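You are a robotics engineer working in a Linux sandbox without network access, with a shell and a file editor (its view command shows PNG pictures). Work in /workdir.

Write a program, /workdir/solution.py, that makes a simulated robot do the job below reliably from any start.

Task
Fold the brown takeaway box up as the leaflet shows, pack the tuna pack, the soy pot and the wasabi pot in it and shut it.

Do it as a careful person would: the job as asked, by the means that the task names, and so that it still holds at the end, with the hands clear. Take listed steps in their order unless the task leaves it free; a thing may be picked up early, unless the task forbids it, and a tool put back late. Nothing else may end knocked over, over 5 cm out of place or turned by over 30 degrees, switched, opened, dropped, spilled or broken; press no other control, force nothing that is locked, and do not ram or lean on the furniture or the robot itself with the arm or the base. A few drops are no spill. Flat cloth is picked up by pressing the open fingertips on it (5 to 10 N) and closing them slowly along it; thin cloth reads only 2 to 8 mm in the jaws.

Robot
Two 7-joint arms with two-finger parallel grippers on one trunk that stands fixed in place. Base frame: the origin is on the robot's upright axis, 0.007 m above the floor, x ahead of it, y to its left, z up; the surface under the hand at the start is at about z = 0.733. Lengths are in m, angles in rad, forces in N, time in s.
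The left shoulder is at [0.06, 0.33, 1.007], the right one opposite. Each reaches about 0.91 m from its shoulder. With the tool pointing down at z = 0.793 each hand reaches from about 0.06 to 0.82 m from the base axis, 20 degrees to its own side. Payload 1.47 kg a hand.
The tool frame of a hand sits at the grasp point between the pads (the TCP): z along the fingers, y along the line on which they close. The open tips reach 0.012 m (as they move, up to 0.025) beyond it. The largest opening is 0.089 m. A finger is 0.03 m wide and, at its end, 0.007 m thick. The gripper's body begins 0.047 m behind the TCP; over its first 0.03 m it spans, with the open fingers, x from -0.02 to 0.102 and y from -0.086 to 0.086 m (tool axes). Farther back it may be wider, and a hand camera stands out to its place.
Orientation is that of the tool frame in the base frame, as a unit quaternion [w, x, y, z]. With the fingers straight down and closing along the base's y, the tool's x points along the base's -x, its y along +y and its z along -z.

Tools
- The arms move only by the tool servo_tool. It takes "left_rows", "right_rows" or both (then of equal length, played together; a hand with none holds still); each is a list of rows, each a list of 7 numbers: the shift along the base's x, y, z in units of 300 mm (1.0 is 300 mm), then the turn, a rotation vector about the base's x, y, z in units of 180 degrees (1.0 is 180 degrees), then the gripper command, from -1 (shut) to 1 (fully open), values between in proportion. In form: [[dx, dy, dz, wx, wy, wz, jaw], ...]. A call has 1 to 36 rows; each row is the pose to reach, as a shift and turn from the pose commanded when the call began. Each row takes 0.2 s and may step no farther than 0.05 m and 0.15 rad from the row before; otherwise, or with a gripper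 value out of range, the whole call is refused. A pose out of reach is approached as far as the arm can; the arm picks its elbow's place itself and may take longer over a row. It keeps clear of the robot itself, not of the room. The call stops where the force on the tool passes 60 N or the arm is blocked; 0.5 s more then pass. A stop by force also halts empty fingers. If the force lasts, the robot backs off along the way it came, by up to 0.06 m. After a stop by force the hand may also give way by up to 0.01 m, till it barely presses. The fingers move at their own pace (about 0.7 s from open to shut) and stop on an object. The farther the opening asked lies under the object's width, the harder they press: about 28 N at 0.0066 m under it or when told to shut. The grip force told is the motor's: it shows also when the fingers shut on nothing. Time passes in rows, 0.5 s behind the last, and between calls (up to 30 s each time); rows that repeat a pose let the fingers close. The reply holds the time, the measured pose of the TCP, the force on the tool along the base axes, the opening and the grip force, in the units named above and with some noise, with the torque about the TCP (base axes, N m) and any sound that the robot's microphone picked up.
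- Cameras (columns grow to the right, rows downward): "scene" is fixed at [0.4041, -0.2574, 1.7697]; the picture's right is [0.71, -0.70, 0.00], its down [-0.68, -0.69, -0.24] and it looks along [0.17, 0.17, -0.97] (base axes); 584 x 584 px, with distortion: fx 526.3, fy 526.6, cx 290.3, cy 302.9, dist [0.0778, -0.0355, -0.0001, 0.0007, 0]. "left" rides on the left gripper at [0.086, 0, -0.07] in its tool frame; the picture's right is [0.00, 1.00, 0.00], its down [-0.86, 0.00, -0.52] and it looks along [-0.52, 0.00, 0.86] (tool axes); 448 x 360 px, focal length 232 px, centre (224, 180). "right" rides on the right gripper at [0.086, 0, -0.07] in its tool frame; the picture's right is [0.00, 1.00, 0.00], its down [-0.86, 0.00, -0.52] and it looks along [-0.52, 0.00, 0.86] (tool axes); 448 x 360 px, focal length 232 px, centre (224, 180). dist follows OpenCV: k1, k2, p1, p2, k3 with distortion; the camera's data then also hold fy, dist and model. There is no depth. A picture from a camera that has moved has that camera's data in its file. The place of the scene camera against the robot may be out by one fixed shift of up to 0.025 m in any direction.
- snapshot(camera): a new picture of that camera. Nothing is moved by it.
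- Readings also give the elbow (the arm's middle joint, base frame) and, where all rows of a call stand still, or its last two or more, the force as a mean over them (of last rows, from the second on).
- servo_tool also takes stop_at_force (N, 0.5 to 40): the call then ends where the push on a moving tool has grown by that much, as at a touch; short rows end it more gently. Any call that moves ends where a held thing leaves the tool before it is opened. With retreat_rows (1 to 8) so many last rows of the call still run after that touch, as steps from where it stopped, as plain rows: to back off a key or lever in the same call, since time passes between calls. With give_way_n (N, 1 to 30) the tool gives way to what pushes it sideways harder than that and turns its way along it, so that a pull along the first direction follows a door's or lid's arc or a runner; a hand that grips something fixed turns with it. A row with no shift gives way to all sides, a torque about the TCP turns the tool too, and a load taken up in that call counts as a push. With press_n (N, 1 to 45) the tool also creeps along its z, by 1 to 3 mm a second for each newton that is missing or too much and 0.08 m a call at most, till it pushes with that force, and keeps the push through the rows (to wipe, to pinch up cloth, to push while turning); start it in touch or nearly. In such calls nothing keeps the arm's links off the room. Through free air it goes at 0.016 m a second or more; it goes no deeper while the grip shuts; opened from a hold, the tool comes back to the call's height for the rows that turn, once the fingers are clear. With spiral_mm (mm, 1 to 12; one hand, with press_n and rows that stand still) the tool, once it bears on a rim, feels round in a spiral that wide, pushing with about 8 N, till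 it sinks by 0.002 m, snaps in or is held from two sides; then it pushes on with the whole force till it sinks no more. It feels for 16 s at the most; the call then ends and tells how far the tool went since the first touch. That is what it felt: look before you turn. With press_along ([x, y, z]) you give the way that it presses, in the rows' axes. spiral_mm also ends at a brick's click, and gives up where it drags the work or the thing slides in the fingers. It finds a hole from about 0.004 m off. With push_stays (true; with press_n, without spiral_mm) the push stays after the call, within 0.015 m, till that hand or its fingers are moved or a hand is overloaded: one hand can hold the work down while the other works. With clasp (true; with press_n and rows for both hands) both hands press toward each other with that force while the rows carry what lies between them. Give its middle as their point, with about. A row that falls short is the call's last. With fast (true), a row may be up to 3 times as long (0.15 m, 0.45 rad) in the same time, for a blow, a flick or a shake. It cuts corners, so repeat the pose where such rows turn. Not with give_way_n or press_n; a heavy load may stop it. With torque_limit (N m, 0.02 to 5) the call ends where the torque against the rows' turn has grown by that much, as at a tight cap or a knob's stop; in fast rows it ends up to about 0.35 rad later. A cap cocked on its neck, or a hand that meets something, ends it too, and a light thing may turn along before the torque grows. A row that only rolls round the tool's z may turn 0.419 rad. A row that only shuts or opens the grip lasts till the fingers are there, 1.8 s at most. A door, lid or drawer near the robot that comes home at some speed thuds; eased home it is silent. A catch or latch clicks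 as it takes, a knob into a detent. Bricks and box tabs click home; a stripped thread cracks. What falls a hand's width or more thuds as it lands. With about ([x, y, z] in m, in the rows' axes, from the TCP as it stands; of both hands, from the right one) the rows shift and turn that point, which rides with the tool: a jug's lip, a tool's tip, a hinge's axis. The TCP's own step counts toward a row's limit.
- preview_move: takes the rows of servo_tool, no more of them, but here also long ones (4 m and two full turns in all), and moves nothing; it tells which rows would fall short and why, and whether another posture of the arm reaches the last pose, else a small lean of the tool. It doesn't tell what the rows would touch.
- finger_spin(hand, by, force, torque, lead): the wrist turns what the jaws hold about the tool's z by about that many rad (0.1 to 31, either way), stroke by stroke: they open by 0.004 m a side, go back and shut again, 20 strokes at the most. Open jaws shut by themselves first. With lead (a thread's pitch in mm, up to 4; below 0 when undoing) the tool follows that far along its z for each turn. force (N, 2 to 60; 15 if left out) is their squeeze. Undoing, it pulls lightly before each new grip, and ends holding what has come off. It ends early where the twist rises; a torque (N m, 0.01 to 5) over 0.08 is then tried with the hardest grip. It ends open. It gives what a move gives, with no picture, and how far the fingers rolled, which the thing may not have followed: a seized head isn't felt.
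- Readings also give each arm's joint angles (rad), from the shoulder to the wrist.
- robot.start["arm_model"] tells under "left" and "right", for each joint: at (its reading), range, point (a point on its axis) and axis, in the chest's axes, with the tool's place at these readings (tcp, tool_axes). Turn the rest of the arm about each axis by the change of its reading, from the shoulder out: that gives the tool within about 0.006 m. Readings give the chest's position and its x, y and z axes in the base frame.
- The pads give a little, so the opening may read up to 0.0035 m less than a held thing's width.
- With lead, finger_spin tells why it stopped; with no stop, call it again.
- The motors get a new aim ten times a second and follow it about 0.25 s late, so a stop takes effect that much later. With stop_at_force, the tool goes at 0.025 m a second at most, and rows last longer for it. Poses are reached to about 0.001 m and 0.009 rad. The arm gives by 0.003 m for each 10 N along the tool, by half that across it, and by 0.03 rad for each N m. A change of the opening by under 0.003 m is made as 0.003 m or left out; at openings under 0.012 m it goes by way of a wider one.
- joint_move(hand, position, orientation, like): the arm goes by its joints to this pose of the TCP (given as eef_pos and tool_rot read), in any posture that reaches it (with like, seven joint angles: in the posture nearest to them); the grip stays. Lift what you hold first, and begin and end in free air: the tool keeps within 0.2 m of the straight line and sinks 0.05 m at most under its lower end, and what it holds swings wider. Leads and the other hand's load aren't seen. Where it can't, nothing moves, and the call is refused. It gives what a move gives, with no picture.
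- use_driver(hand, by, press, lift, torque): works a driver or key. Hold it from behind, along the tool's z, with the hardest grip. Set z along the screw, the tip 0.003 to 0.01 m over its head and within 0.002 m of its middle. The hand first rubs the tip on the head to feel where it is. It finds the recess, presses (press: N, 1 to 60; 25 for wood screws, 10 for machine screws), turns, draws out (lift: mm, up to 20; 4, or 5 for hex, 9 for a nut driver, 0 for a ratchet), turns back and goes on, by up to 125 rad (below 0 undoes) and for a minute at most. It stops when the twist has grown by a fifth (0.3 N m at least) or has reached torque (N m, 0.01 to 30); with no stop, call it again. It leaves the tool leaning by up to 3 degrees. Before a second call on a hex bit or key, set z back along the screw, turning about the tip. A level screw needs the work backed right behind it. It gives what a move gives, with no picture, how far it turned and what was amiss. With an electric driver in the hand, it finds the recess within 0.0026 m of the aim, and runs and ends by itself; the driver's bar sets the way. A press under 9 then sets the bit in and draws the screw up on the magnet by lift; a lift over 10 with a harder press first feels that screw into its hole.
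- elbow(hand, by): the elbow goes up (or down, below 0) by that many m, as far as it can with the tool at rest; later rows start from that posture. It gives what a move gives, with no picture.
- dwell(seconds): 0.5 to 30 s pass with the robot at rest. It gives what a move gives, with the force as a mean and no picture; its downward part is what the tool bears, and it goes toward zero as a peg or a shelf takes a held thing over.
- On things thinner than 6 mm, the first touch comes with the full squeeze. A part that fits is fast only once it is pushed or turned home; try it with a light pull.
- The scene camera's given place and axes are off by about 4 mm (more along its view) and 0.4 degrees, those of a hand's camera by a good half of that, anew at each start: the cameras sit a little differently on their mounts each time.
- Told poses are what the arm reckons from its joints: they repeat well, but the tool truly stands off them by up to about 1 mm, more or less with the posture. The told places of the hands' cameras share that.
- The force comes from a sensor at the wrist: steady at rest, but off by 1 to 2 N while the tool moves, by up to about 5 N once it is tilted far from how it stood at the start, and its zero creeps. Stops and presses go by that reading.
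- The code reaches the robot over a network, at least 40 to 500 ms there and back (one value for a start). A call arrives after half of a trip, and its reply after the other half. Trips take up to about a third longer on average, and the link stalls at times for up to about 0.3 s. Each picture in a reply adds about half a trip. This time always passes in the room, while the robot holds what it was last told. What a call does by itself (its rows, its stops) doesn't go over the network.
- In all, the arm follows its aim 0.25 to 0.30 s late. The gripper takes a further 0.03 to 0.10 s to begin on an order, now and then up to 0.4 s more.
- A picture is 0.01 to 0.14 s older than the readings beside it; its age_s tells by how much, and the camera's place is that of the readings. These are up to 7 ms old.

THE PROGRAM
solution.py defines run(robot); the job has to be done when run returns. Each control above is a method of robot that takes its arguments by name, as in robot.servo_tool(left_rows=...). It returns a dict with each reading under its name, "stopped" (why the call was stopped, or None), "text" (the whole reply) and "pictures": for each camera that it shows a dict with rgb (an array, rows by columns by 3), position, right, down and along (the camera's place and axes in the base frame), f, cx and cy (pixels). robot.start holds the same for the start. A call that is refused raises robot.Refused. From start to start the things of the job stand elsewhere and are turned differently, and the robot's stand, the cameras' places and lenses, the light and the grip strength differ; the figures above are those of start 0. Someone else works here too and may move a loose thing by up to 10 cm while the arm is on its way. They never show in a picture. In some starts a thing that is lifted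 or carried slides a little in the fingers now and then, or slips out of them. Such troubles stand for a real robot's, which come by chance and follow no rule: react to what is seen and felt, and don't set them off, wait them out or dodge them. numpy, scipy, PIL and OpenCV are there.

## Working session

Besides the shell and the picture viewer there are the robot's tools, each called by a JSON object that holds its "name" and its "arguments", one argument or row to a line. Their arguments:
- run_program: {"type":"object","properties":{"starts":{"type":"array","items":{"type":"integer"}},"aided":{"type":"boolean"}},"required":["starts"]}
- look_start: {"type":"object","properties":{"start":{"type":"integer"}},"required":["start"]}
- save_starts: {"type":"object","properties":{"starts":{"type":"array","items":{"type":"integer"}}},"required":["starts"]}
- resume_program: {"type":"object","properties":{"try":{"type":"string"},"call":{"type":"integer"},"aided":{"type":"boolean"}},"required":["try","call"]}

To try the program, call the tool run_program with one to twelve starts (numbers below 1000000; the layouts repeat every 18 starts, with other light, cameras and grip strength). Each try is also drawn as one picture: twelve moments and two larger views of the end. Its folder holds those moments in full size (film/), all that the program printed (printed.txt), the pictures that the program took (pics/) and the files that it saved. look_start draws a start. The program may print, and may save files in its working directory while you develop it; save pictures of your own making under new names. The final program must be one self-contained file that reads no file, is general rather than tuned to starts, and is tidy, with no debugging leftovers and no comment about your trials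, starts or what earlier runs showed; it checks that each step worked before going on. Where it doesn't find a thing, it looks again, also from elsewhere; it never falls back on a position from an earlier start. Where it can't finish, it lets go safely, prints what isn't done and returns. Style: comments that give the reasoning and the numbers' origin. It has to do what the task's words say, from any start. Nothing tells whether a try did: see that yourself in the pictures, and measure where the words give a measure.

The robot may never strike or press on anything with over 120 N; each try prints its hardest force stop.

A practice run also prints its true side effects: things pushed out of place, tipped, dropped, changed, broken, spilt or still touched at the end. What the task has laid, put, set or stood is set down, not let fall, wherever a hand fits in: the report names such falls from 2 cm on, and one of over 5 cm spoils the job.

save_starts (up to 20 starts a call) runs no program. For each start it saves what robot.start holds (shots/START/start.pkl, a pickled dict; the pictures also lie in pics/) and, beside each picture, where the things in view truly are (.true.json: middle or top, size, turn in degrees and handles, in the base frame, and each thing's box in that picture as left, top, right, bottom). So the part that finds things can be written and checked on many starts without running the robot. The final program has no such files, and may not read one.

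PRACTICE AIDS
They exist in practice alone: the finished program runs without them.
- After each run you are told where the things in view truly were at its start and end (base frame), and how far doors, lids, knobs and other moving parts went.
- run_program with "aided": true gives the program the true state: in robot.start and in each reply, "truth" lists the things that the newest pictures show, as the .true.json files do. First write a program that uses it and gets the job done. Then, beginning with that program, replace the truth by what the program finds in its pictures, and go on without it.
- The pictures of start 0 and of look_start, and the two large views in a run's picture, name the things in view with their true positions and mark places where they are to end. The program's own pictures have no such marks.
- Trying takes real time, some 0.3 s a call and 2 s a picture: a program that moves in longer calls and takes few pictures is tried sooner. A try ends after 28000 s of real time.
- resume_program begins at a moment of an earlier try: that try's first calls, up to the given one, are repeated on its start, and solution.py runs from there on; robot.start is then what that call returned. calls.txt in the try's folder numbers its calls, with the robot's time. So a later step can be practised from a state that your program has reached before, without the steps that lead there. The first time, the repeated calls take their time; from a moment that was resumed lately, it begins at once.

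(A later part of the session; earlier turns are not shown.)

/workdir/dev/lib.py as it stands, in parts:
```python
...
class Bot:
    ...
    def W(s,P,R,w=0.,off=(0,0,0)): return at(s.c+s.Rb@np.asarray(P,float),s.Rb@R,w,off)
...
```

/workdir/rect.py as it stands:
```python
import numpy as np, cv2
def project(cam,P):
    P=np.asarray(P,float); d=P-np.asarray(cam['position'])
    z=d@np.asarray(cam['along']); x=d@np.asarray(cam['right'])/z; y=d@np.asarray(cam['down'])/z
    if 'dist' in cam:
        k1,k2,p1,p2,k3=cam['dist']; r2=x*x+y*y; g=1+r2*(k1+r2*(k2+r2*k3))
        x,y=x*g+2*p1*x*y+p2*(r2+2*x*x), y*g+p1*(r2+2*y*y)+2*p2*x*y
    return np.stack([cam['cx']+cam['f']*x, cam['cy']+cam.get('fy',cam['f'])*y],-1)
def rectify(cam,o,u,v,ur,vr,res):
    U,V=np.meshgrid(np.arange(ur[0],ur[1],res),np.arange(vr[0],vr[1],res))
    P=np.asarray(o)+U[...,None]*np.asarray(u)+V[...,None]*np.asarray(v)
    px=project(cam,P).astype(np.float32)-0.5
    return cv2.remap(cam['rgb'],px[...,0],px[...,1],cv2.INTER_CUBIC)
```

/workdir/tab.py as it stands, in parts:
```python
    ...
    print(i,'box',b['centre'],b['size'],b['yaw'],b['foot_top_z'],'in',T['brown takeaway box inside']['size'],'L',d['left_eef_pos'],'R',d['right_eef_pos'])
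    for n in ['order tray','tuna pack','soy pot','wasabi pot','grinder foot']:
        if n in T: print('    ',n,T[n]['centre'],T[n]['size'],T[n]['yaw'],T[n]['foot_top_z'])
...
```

View /workdir/v/m.png

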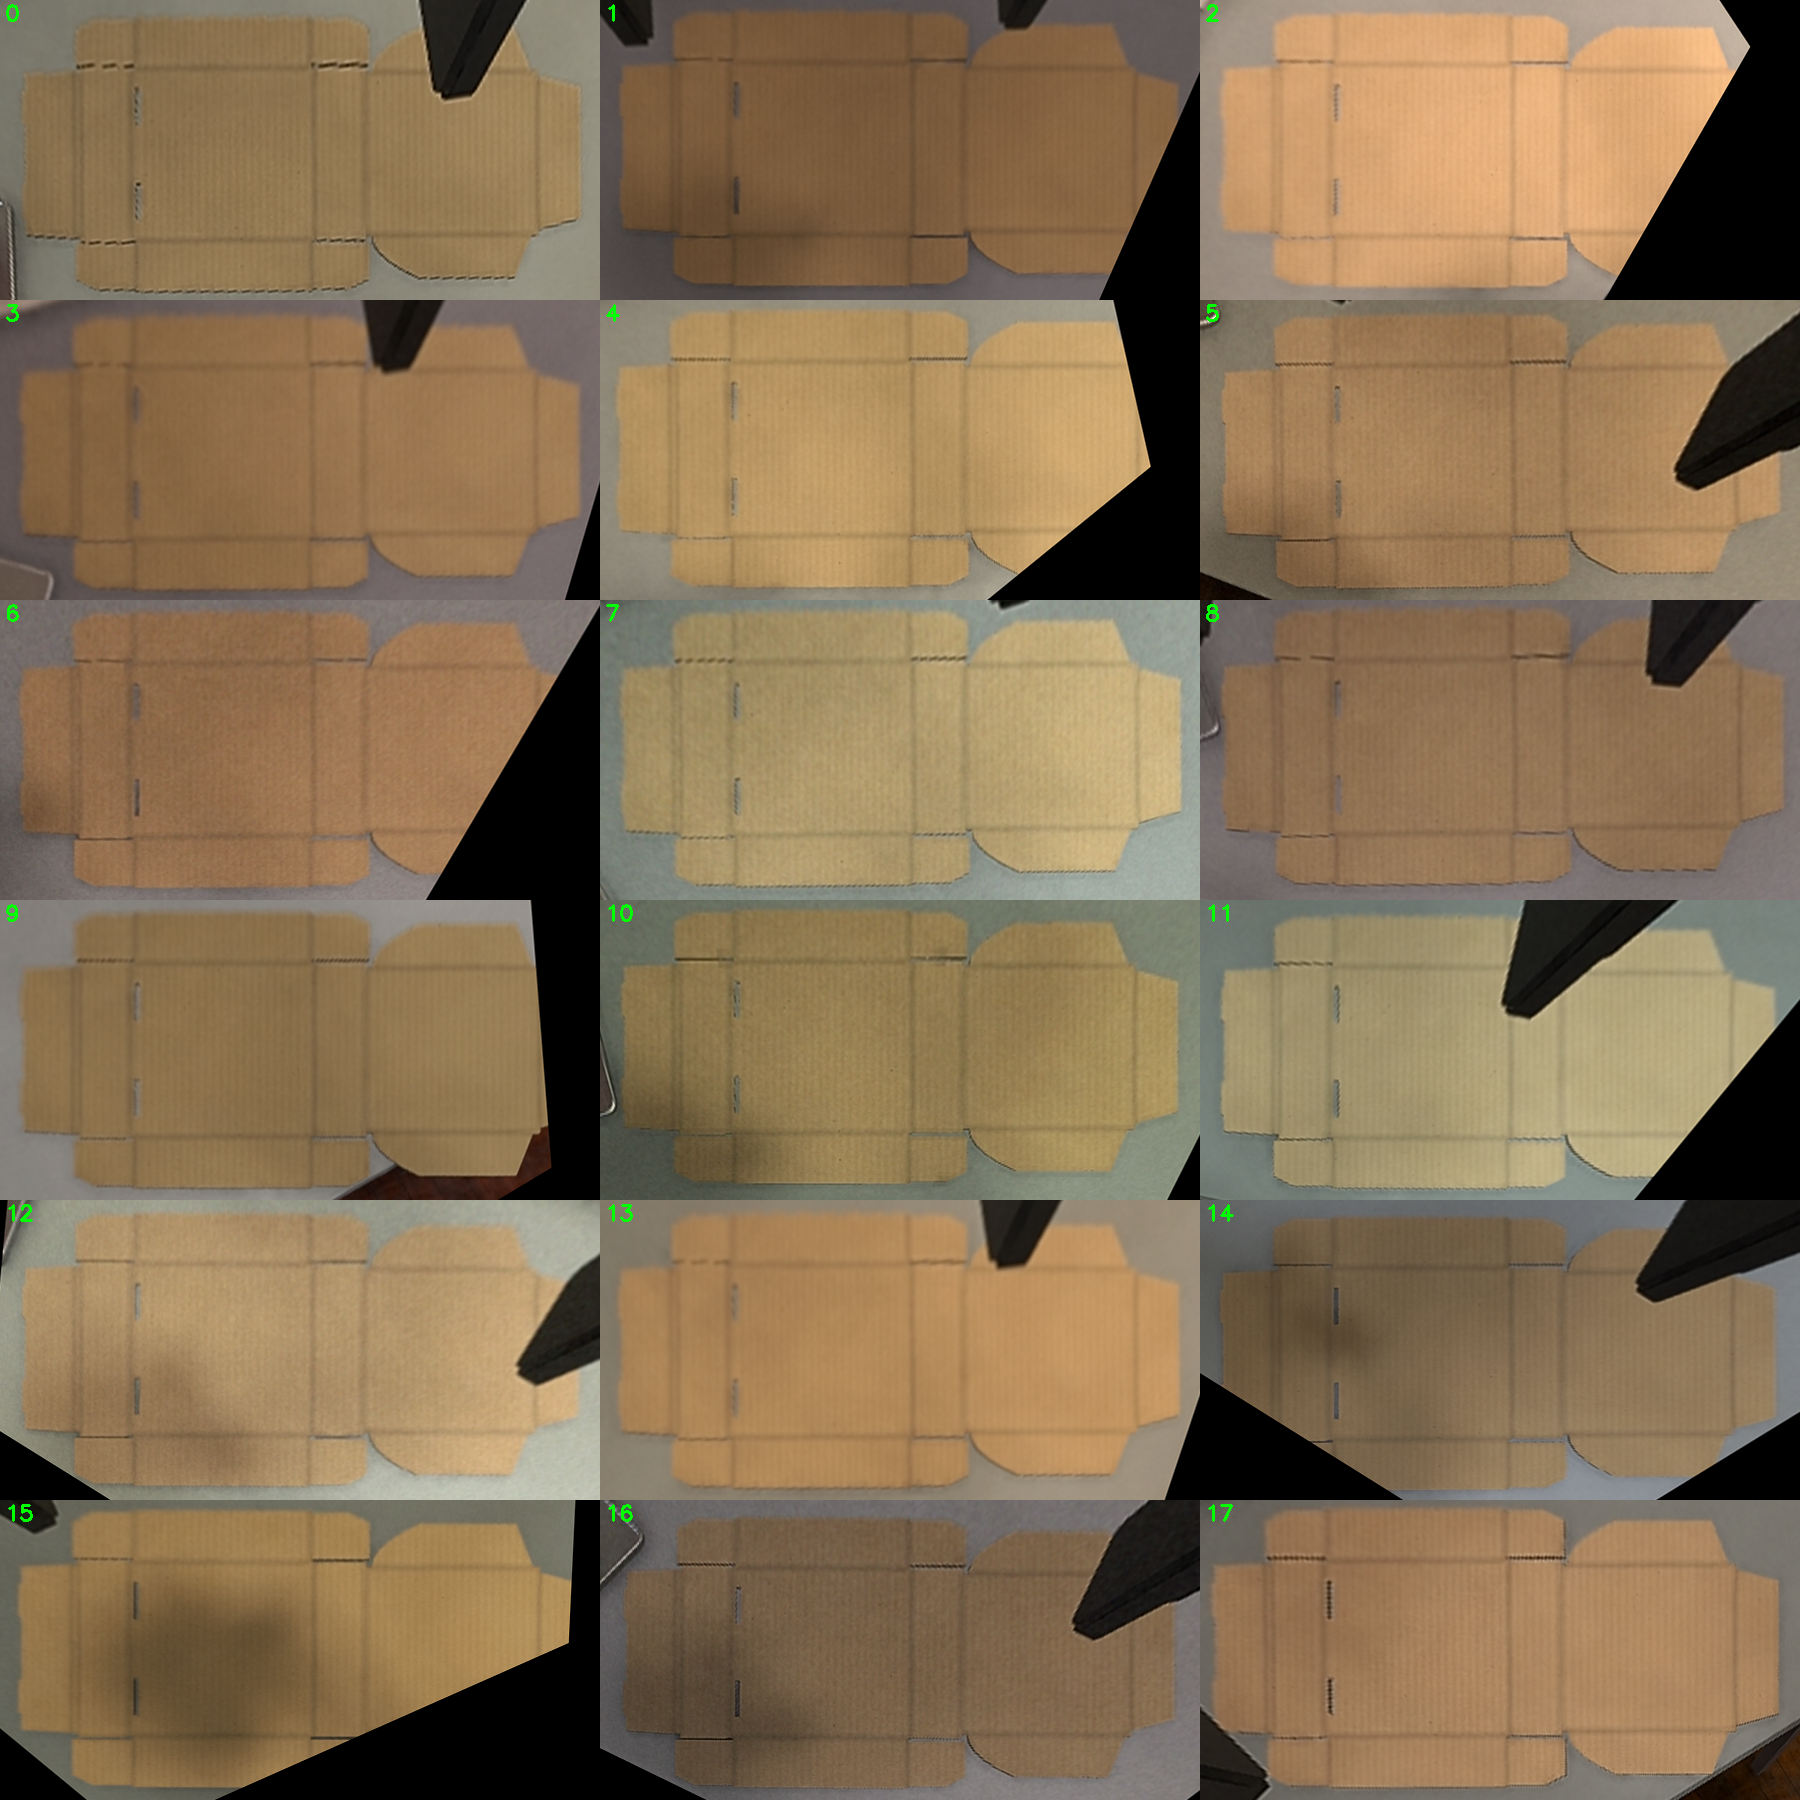

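```bash
cd /workdir && cat > t_out2.py <<'E'
import pickle,json,numpy as np,cv2
from rect import *
res=0.0004
half=[(0,.197),(.084,.197),(.084,.1465),(.125,.1465),(.136,.125),(.138,.088),(.138,-.088),(.136,-.125),(.125,-.1465),(.085,-.1465),(.1,-.158),(.124,-.195),(.124,-.295),(.082,-.312),(.077,-.3155),(.066,-.358),(0,-.358)]
poly=np.array(half+[(-x,y) for x,y in half[::-1]])
def px(p): return np.stack([(0.22-p[:,1])/res,(0.15-p[:,0])/res],1)
M=np.zeros((750,1500),np.uint8); cv2.fillPoly(M,[np.int32(px(poly)*8)],255,shift=3); M=cv2.GaussianBlur(M.astype(np.float32)/255,(0,0),3)
acc=0;W=0;Hs=[]
for s in range(18):
    S=pickle.load(open(f'shots/{s}/start.pkl','rb'))
    T=json.load(open(f'shots/{s}/pics/000_right.true.json'))['things']; b=[t for t in T if t['name']=='brown takeaway box'][0]
    a=np.radians(b['yaw']-180); ex=np.array([np.cos(a),np.sin(a),0]); ey=np.array([-np.sin(a),np.cos(a),0])
    im=rectify(S['pictures']['right'],np.array(b['centre'])+[0,0,.0015],-ey,-ex,(-0.22,0.38-1e-6),(-0.15,0.15-1e-6),res).astype(np.float32)
    f=np.log((im[...,0]+5)/(im[...,2]+5)); ok=im.max(2)>55; ok=cv2.erode(ok.astype(np.uint8),np.ones((1,1)))>0
    dark=cv2.morphologyEx((im.max(2)<50).astype(np.uint8),cv2.MORPH_OPEN,np.ones((15,15))); ok=cv2.dilate(dark,np.ones((25,25)))==0
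    lo=np.median(f[ok&(M<.01)]); hi=np.median(f[ok&(M>.99)]); g=np.clip((f-lo)/(hi-lo),0,1)
    H=np.eye(2,3,dtype=np.float32); _,H=cv2.findTransformECC(M,g,H,cv2.MOTION_AFFINE,(3,60,1e-6),ok.astype(np.uint8),5); Hs.append(H)
    print(s,round(lo,2),round(hi,2),np.median(im[ok&(M<.01)],0),np.median(im[ok&(M>.99)],0),np.round(H.ravel(),3))
    im=im/np.median(im[ok&(M>.99)],0)*[190,150,100]
    w=cv2.warpAffine(ok.astype(np.float32),H,(1500,750),flags=cv2.WARP_INVERSE_MAP+1); acc=acc+cv2.warpAffine(im.astype(np.float32),H,(1500,750),flags=cv2.WARP_INVERSE_MAP+1)*w[...,None]; W=W+w
print(np.mean(Hs,0))
im=acc/W[...,None]; im=np.clip(im+1.5*(im-cv2.GaussianBlur(im,(0,0),4)),0,255).astype(np.uint8).copy()
cv2.imwrite('v/avg.png',im[...,::-1])
for p in px(poly): cv2.circle(im,tuple(np.int32(np.round(p))),2,(0,0,255),-1)
cv2.imwrite('v/m.png',im[...,::-1])
E
python3 t_out2.py
```

```text
0 0.13 0.55 [136. 133. 119.] [144. 119.  81.] [ 9.9800e-01  1.0000e-03  4.3540e+00 -2.0000e-03  9.9300e-01  1.4121e+01]
1 0.09 0.67 [90. 82. 82.] [122.  91.  60.] [ 9.990e-01  1.000e-03 -2.171e+00  4.000e-03  9.940e-01 -4.667e+00]
2 0.18 0.6 [159. 145. 132.] [219. 167. 117.] [ 9.950e-01 -2.000e-03  2.320e+00  4.000e-03  9.900e-01  1.596e+00]
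3 0.12 0.64 [112. 100.  98.] [145. 110.  74.] [ 1.000e+00  3.000e-03 -3.441e+00 -4.000e-03  9.940e-01  1.052e+01]
4 0.15 0.6 [145. 139. 122.] [183. 149.  99.] [ 1.0120e+00  3.0000e-03 -1.1643e+01 -4.0000e-03  1.0040e+00 -3.4370e+00]
5 0.24 0.6 [134. 123. 104.] [163. 127.  87.] [ 9.9500e-01  7.0000e-03  1.2860e+00 -1.0000e-02  9.9000e-01  1.1554e+01]
6 0.1 0.62 [119. 110. 107.] [149. 111.  79.] [ 1.002e+00  3.000e-03 -3.099e+00 -5.000e-03  9.970e-01  1.431e+00]
7 0.01 0.46 [142. 151. 140.] [174. 153. 108.] [ 1.002  0.006 -2.624 -0.008  0.998  0.155]
8 0.08 0.54 [121. 110. 109.] [142. 112.  81.] [ 1.005e+00  3.000e-03  1.276e+00 -7.000e-03  1.001e+00 -6.103e+00]
9 0.06 0.57 [134. 130. 126.] [140. 114.  77.] [ 1.002e+00 -2.000e-03  9.550e-01 -4.000e-03  9.940e-01  2.943e+00]
10 0.08 0.58 [114. 120. 104.] [147. 124.  80.] [ 9.950e-01 -3.000e-03  2.741e+00  0.000e+00  9.900e-01 -5.112e+00]
11 -0.03 0.36 [117. 128. 121.] [167. 154. 115.] [ 9.900e-01 -3.000e-03  1.059e+00  6.000e-03  9.870e-01  6.725e+00]
12 0.09 0.49 [165. 166. 151.] [175. 146. 105.] [ 9.940e-01 -8.000e-03  5.988e+00  4.000e-03  9.880e-01  6.740e-01]
13 0.22 0.66 [146. 134. 115.] [177. 137.  89.] [ 1.003e+00  2.000e-03 -5.879e+00 -1.000e-03  9.950e-01  4.187e+00]
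14 -0.05 0.46 [108. 111. 114.] [125. 104.  78.] [ 9.9400e-01  2.0000e-03 -2.4360e+00 -2.0000e-03  9.8700e-01  1.3927e+01]
15 0.13 0.66 [109. 107.  92.] [146. 116.  73.] [ 1.009e+00 -2.000e-03 -5.407e+00  0.000e+00  1.001e+00 -5.183e+00]
16 0.04 0.48 [114. 109. 109.] [118.  96.  71.] [ 9.8600e-01 -1.0000e-02  1.1742e+01  8.0000e-03  9.7700e-01  9.9790e+00]
17 0.1 0.57 [120. 115. 106.] [167. 130.  93.] [ 1.0140e+00  6.0000e-03 -2.4078e+01 -2.0000e-03  1.0130e+00 -1.0523e+01]
[[ 9.9988842e-01  4.1420994e-04 -1.6143048e+00]
 [-1.2706300e-03  9.9404937e-01  2.3770280e+00]]
```

View /workdir/v/m.png

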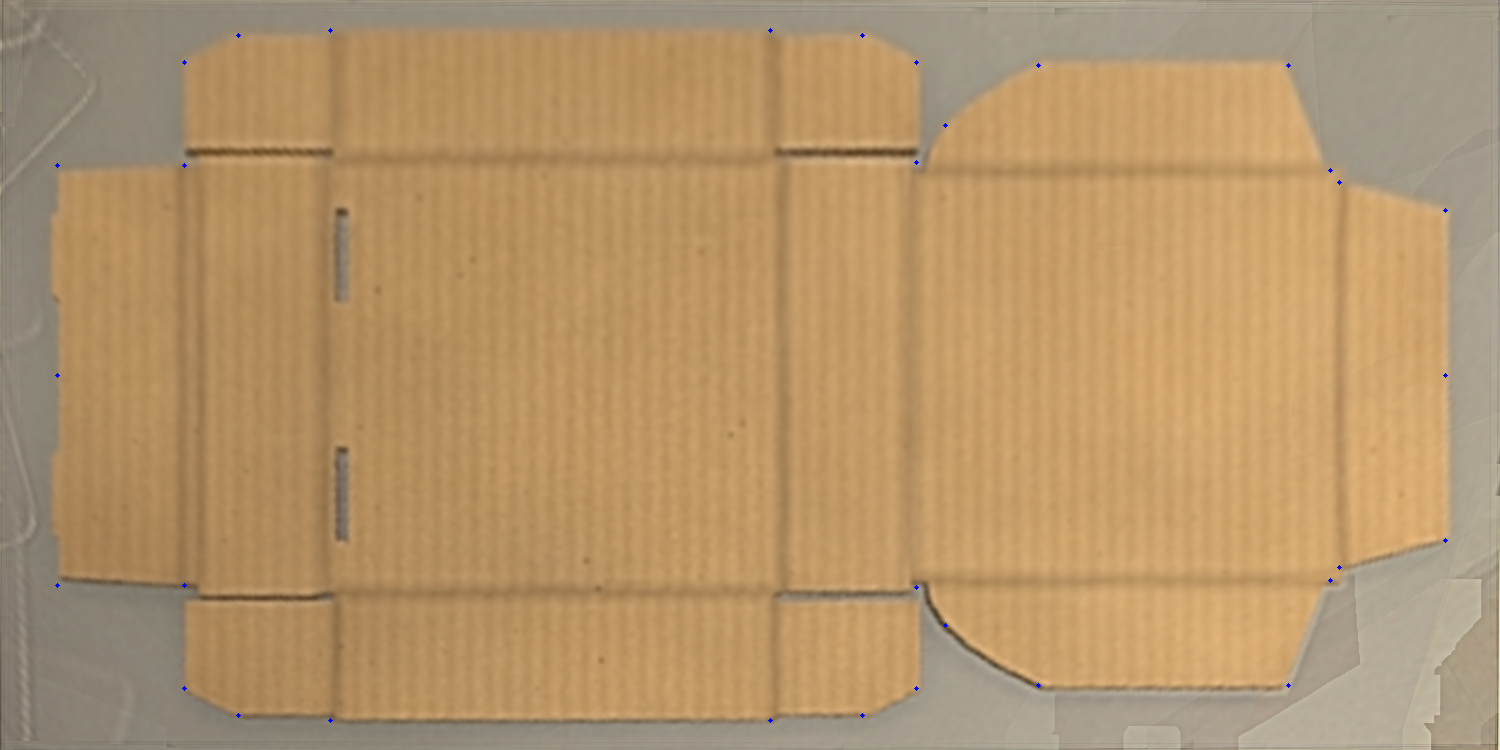

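```bash
cd /workdir && cat > t_it.py <<'E'
import pickle,json,numpy as np,cv2
from rect import *
ims=[]
for s in range(18):
    S=pickle.load(open(f'shots/{s}/start.pkl','rb')); T={}
    for c in ('scene','left','right'):
        for t in json.load(open(f'shots/{s}/pics/000_{c}.true.json'))['things']: T[t['name']]=t
    b=T['order tray']
    g=T.get('grinder foot') or T.get('grinder head') or T.get('grinder barrel')
    print(s,[ (np.round(np.array(g['centre'][:2])-T[k]['centre'][:2],3).tolist() if g and k in T else None) for k in ('tuna pack','wasabi pot')],b['yaw'],b['size'],T['tuna pack']['size'],T['soy pot']['size'])
    for c in ('scene','left'):
        im=rectify(S['pictures'][c],np.array(b['centre'])+[0,0,.02],[0,-1,0],[-1,0,0],(-0.15,0.15-1e-6),(-0.15,0.15-1e-6),0.001)
        cv2.putText(im,str(s),(5,20),0,0.7,(0,255,0),2); ims.append(im)
cv2.imwrite('v/m.png',np.vstack([np.hstack(ims[i:i+6]) for i in range(0,36,6)])[...,::-1])
E
python3 t_it.py
```

```text
0 [[-0.008, 0.292], [-0.026, 0.136]] -7.0 [0.151, 0.257, 0.008] [0.106, 0.051, 0.02] [0.046, 0.046, 0.02]
1 [[-0.086, 0.251], [0.003, 0.142]] 39.0 [0.161, 0.23, 0.008] [0.095, 0.046, 0.02] [0.048, 0.048, 0.021]
2 [[0.118, 0.196], [0.0, 0.29]] -129.0 [0.146, 0.247, 0.008] [0.108, 0.052, 0.02] [0.042, 0.042, 0.021]
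3 [[-0.064, 0.137], [0.004, 0.276]] 154.0 [0.159, 0.253, 0.008] [0.096, 0.046, 0.019] [0.048, 0.048, 0.023]
4 [[-0.064, 0.171], [0.058, 0.244]] 121.0 [0.144, 0.232, 0.008] [0.099, 0.047, 0.021] [0.044, 0.044, 0.02]
5 [[-0.143, 0.178], [-0.035, 0.276]] 132.0 [0.156, 0.238, 0.008] [0.103, 0.049, 0.019] [0.043, 0.043, 0.02]
6 [[0.089, 0.25], [-0.04, 0.173]] -59.0 [0.149, 0.246, 0.008] [0.098, 0.047, 0.021] [0.045, 0.045, 0.022]
7 [[0.035, 0.297], [0.071, 0.147]] 14.0 [0.155, 0.253, 0.008] [0.102, 0.049, 0.019] [0.048, 0.048, 0.021]
8 [[0.12, 0.115], [0.057, 0.246]] -154.0 [0.15, 0.236, 0.008] [0.096, 0.046, 0.02] [0.045, 0.045, 0.022]
9 [[-0.147, 0.271], [-0.018, 0.22]] 69.0 [0.14, 0.227, 0.008] [0.096, 0.046, 0.02] [0.045, 0.045, 0.022]
10 [[-0.031, 0.282], [0.002, 0.148]] 14.0 [0.159, 0.226, 0.008] [0.101, 0.048, 0.021] [0.045, 0.045, 0.021]Traceback (most recent call last):
  File "/workdir/t_it.py", line 8, in <module>
    b=T['order tray']
      ~^^^^^^^^^^^^^^
KeyError: 'order tray'
```

View /workdir/v/m.png

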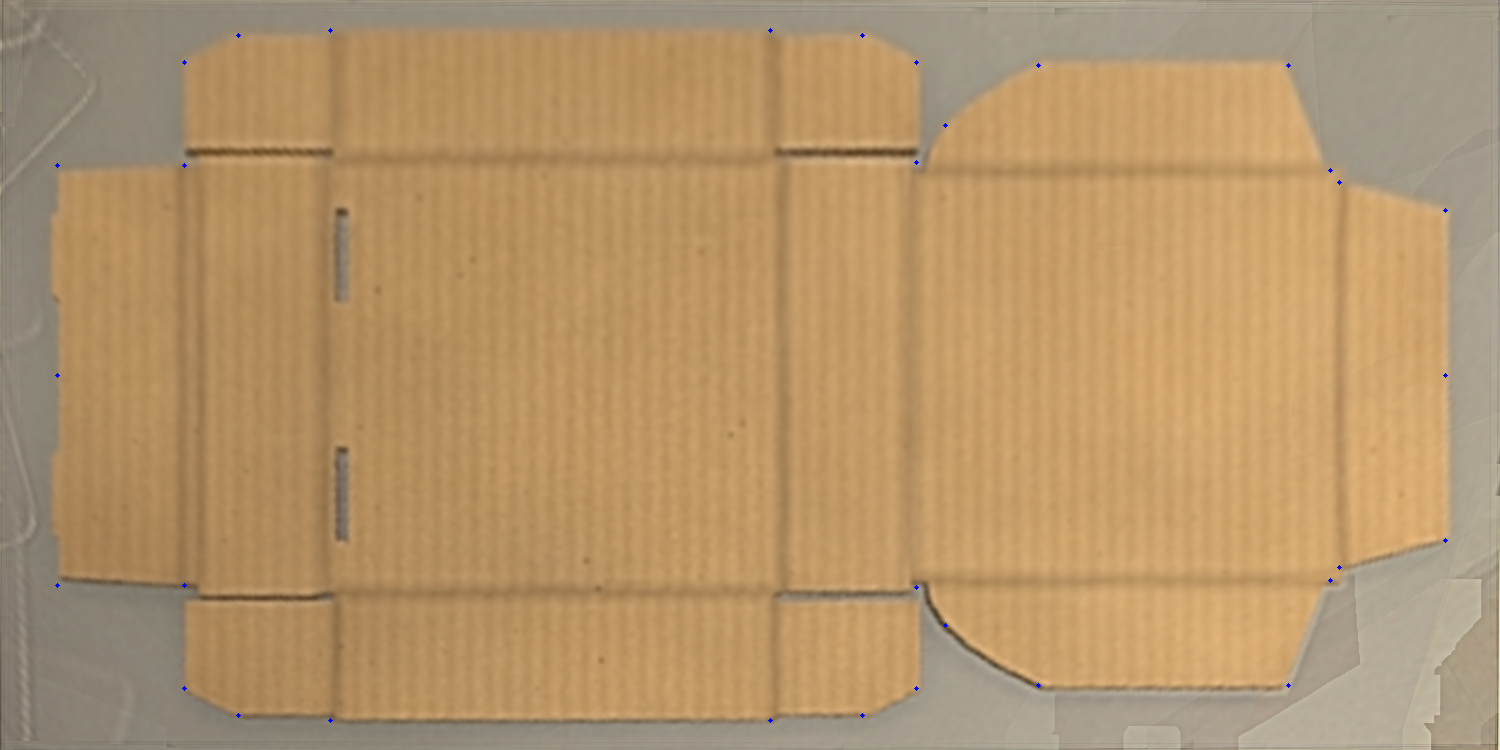

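```bash
cd /workdir && sed -i "s/b=T\['order tray'\]/b=T.get('order tray',T['soy pot'])/; s/for s in range(18)/for s in range(9,18)/; s/range(0,36,6)/range(0,18,6)/" t_it.py && python3 t_it.py
```

```text
9 [[-0.147, 0.271], [-0.018, 0.22]] 69.0 [0.14, 0.227, 0.008] [0.096, 0.046, 0.02] [0.045, 0.045, 0.022]
10 [[-0.031, 0.282], [0.002, 0.148]] 14.0 [0.159, 0.226, 0.008] [0.101, 0.048, 0.021] [0.045, 0.045, 0.021]
11 [[-0.065, 0.16], [-0.012, 0.31]] 161.0 [0.047, 0.047, 0.02] [0.095, 0.046, 0.02] [0.047, 0.047, 0.02]
12 [None, None] -80.0 [0.047, 0.047, 0.019] [0.101, 0.049, 0.02] [0.047, 0.047, 0.019]
13 [[-0.06, 0.166], [0.036, 0.267]] 136.0 [0.147, 0.227, 0.007] [0.101, 0.049, 0.02] [0.042, 0.042, 0.021]
14 [[-0.02, 0.168], [-0.172, 0.201]] -102.0 [0.154, 0.254, 0.008] [0.105, 0.051, 0.019] [0.042, 0.042, 0.02]
15 [[0.046, 0.145], [-0.057, 0.242]] -133.0 [0.044, 0.044, 0.021] [0.105, 0.05, 0.019] [0.044, 0.044, 0.021]
16 [[-0.064, 0.124], [-0.02, 0.255]] 162.0 [0.156, 0.225, 0.008] [0.1, 0.048, 0.02] [0.048, 0.048, 0.02]
17 [None, None] 58.0 [0.046, 0.046, 0.019] [0.099, 0.048, 0.019] [0.046, 0.046, 0.019]
```

View /workdir/v/m.png

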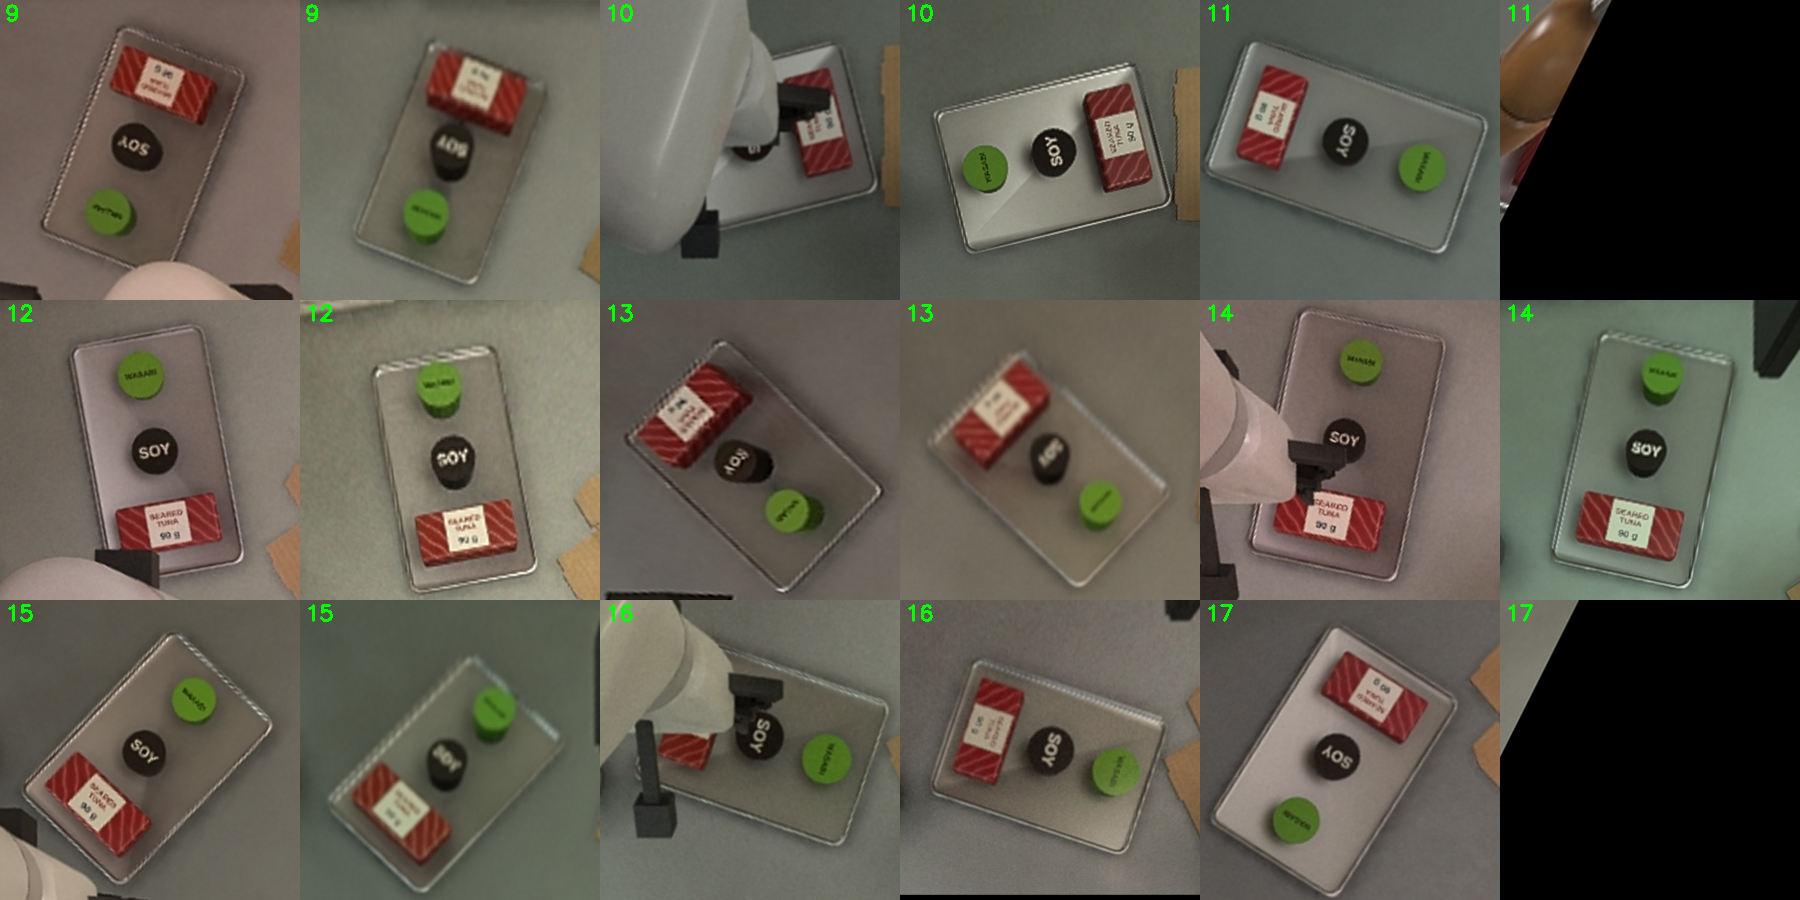

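```bash
cd /workdir && cat runs/*/log.txt runs/*/printed.txt 2>/dev/null | grep '   !' | sed -E 's/[0-9.]+/N/g' | cut -c1-420 | sort | uniq -c | sort -rn | head -20; grep -v '^ \|^{' runs/034_start1/log.txt | sed -E 's/ ([lr][b]e)[=~][0-9]+//g' | cut -c1-210 | tail -12; sed -n '/^def run/,$p' runs/034_start1/solution.py
```

```text
     34    ! N ['stops so far: N, the hardest at N N']
     16    ! N ['stopped in row N (left hand): the held thing left the tool; the commanded pose is now the measured one']
     10    ! N ['right hand out of reach, approached as far as the arm can: row N (row N: joint N, N at its end (N is at the shoulder); short by N m and N rad)']
      8    ! N ['stopped in row N (right hand): the held thing left the tool; the commanded pose is now the measured one']
      7    ! ["stopped in row N (right hand): the force on the tool changed by as much as was asked; the commanded pose now lies on the row's line, as far along as the tool got"]
      4    ! ["stopped in row N (left hand): the force on the tool changed by as much as was asked; the commanded pose now lies on the row's line, as far along as the tool got"]
      4    ! N ['left hand out of reach, approached as far as the arm can: row N (row N: joint N at its end (N is at the shoulder); short by N m and N rad)']
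      2    ! ['stopped in row N (left hand): the held thing left the tool; the commanded pose is now the measured one']
      2    ! N ['right hand out of reach, approached as far as the arm can: row N (row N: the arm would meet the other arm; short by N m and N rad)']
      1    ! N ['stops so far: N, the hardest at N N', 'stopped in row N (right hand): the held thing left the tool; the commanded pose is now the measured one']
      1    ! N ['stops so far: N, the hardest at N N', 'stopped in row N (right hand): the force on the tool passed its limit at N N (the readings are from after the stop); the commanded pose is now the measured one']
      1    ! N ['stopped in row N (right hand): the force on the tool passed its limit at N N (the readings are from after the stop); the commanded pose is now the measured one']
      1    ! N ['left hand out of reach, approached as far as the arm can: row N (row N: the arm would meet the other arm; short by N m and N rad)']
      1    ! N ['heard: click, click']
0/3 tilt 5 l err [1.3 2.8 2.1] F [ 1.3 -2.3  7.7] w 0.0105 28.2 fw=90 iw=108 lfe=90 ls=90 rfe=90 rs=90 wt=71 [0.523, -0.126, 0.746] 178.0 0
1/4 tilt 10 l err [1.5 1.3 1.4] F [ 1.3 -4.1  7.8] w 0.0145 26.2 fw=90 iw=108 lfe=90 ls=90 rfe=90 rs=90 wt=71 [0.523, -0.126, 0.746] 178.0 0
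2/5 tilt 15 l err [ 1.4 -0.4  0.7] F [ 3.5 -7.5  5.6] w 0.0181 27.2 fw=90 iw=108 lfe=90 ls=90 rfe=90 rs=90 wt=71 [0.523, -0.126, 0.746] 178.0 0
3/6 tilt 0 l err [ 1.1  1.4 -0.5] F [ 2.3 -2.8  3.5] w 0.0092 19.0 fw=90 iw=101 lfe=90 ls=90 rfe=90 rs=90 wt=80 [0.523, -0.126, 0.746] 178.0 0
4/7 tilt -8 l err [ 1.1  3.8 -0.4] F [0.5 1.4 3.6] w 0.0132 27.2 fw=90 iw=101 lfe=90 ls=90 rfe=90 rs=90 wt=80 [0.523, -0.126, 0.746] 178.0 0
5/8 tilt 0 l err [ 1.   1.5 -1.1] F [ 4.1 -4.6  0.9] w 0.0097 19.0 fw=90 iw=101 lfe=90 ls=90 rfe=90 rs=90 wt=80 [0.523, -0.126, 0.746] 178.0 0
6/9 open l err [ 1.   0.9 -0.9] F [0.2 0.3 0. ] w 0.0296 0.1 fw=90 iw=99 lfe=90 ls=90 rfe=90 rs=90 wt=80 [0.523, -0.126, 0.746] 178.0 0
7/10 done l err [-0.2  2.5 -2.3] F [ 0.   0.  -0.3] w 0.0296 0.1 fw=90 iw=99 lfe=90 ls=90 rfe=90 rs=90 wt=80 [0.523, -0.126, 0.746] 178.0 0
def run(robot):
    B=Bot(robot); B.locate()
    lean(B,{'right':-20*Z})
    def P(s,z,t): return B.W([0,0.088+s,z],tilted(Y,t,X),0.)
    for t in (5,10,15,0,-8,0):
        B.go('left',*P(-0.003 if t>0 else 0,0.012,t),turn=0.05,hold=2); B.show('left','tilt %d'%t)
    B.go('left',w=0.03,hold=2); B.show('left','open'); up(B,'left',0.08); B.show('left','done'); B.snap('left')
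```

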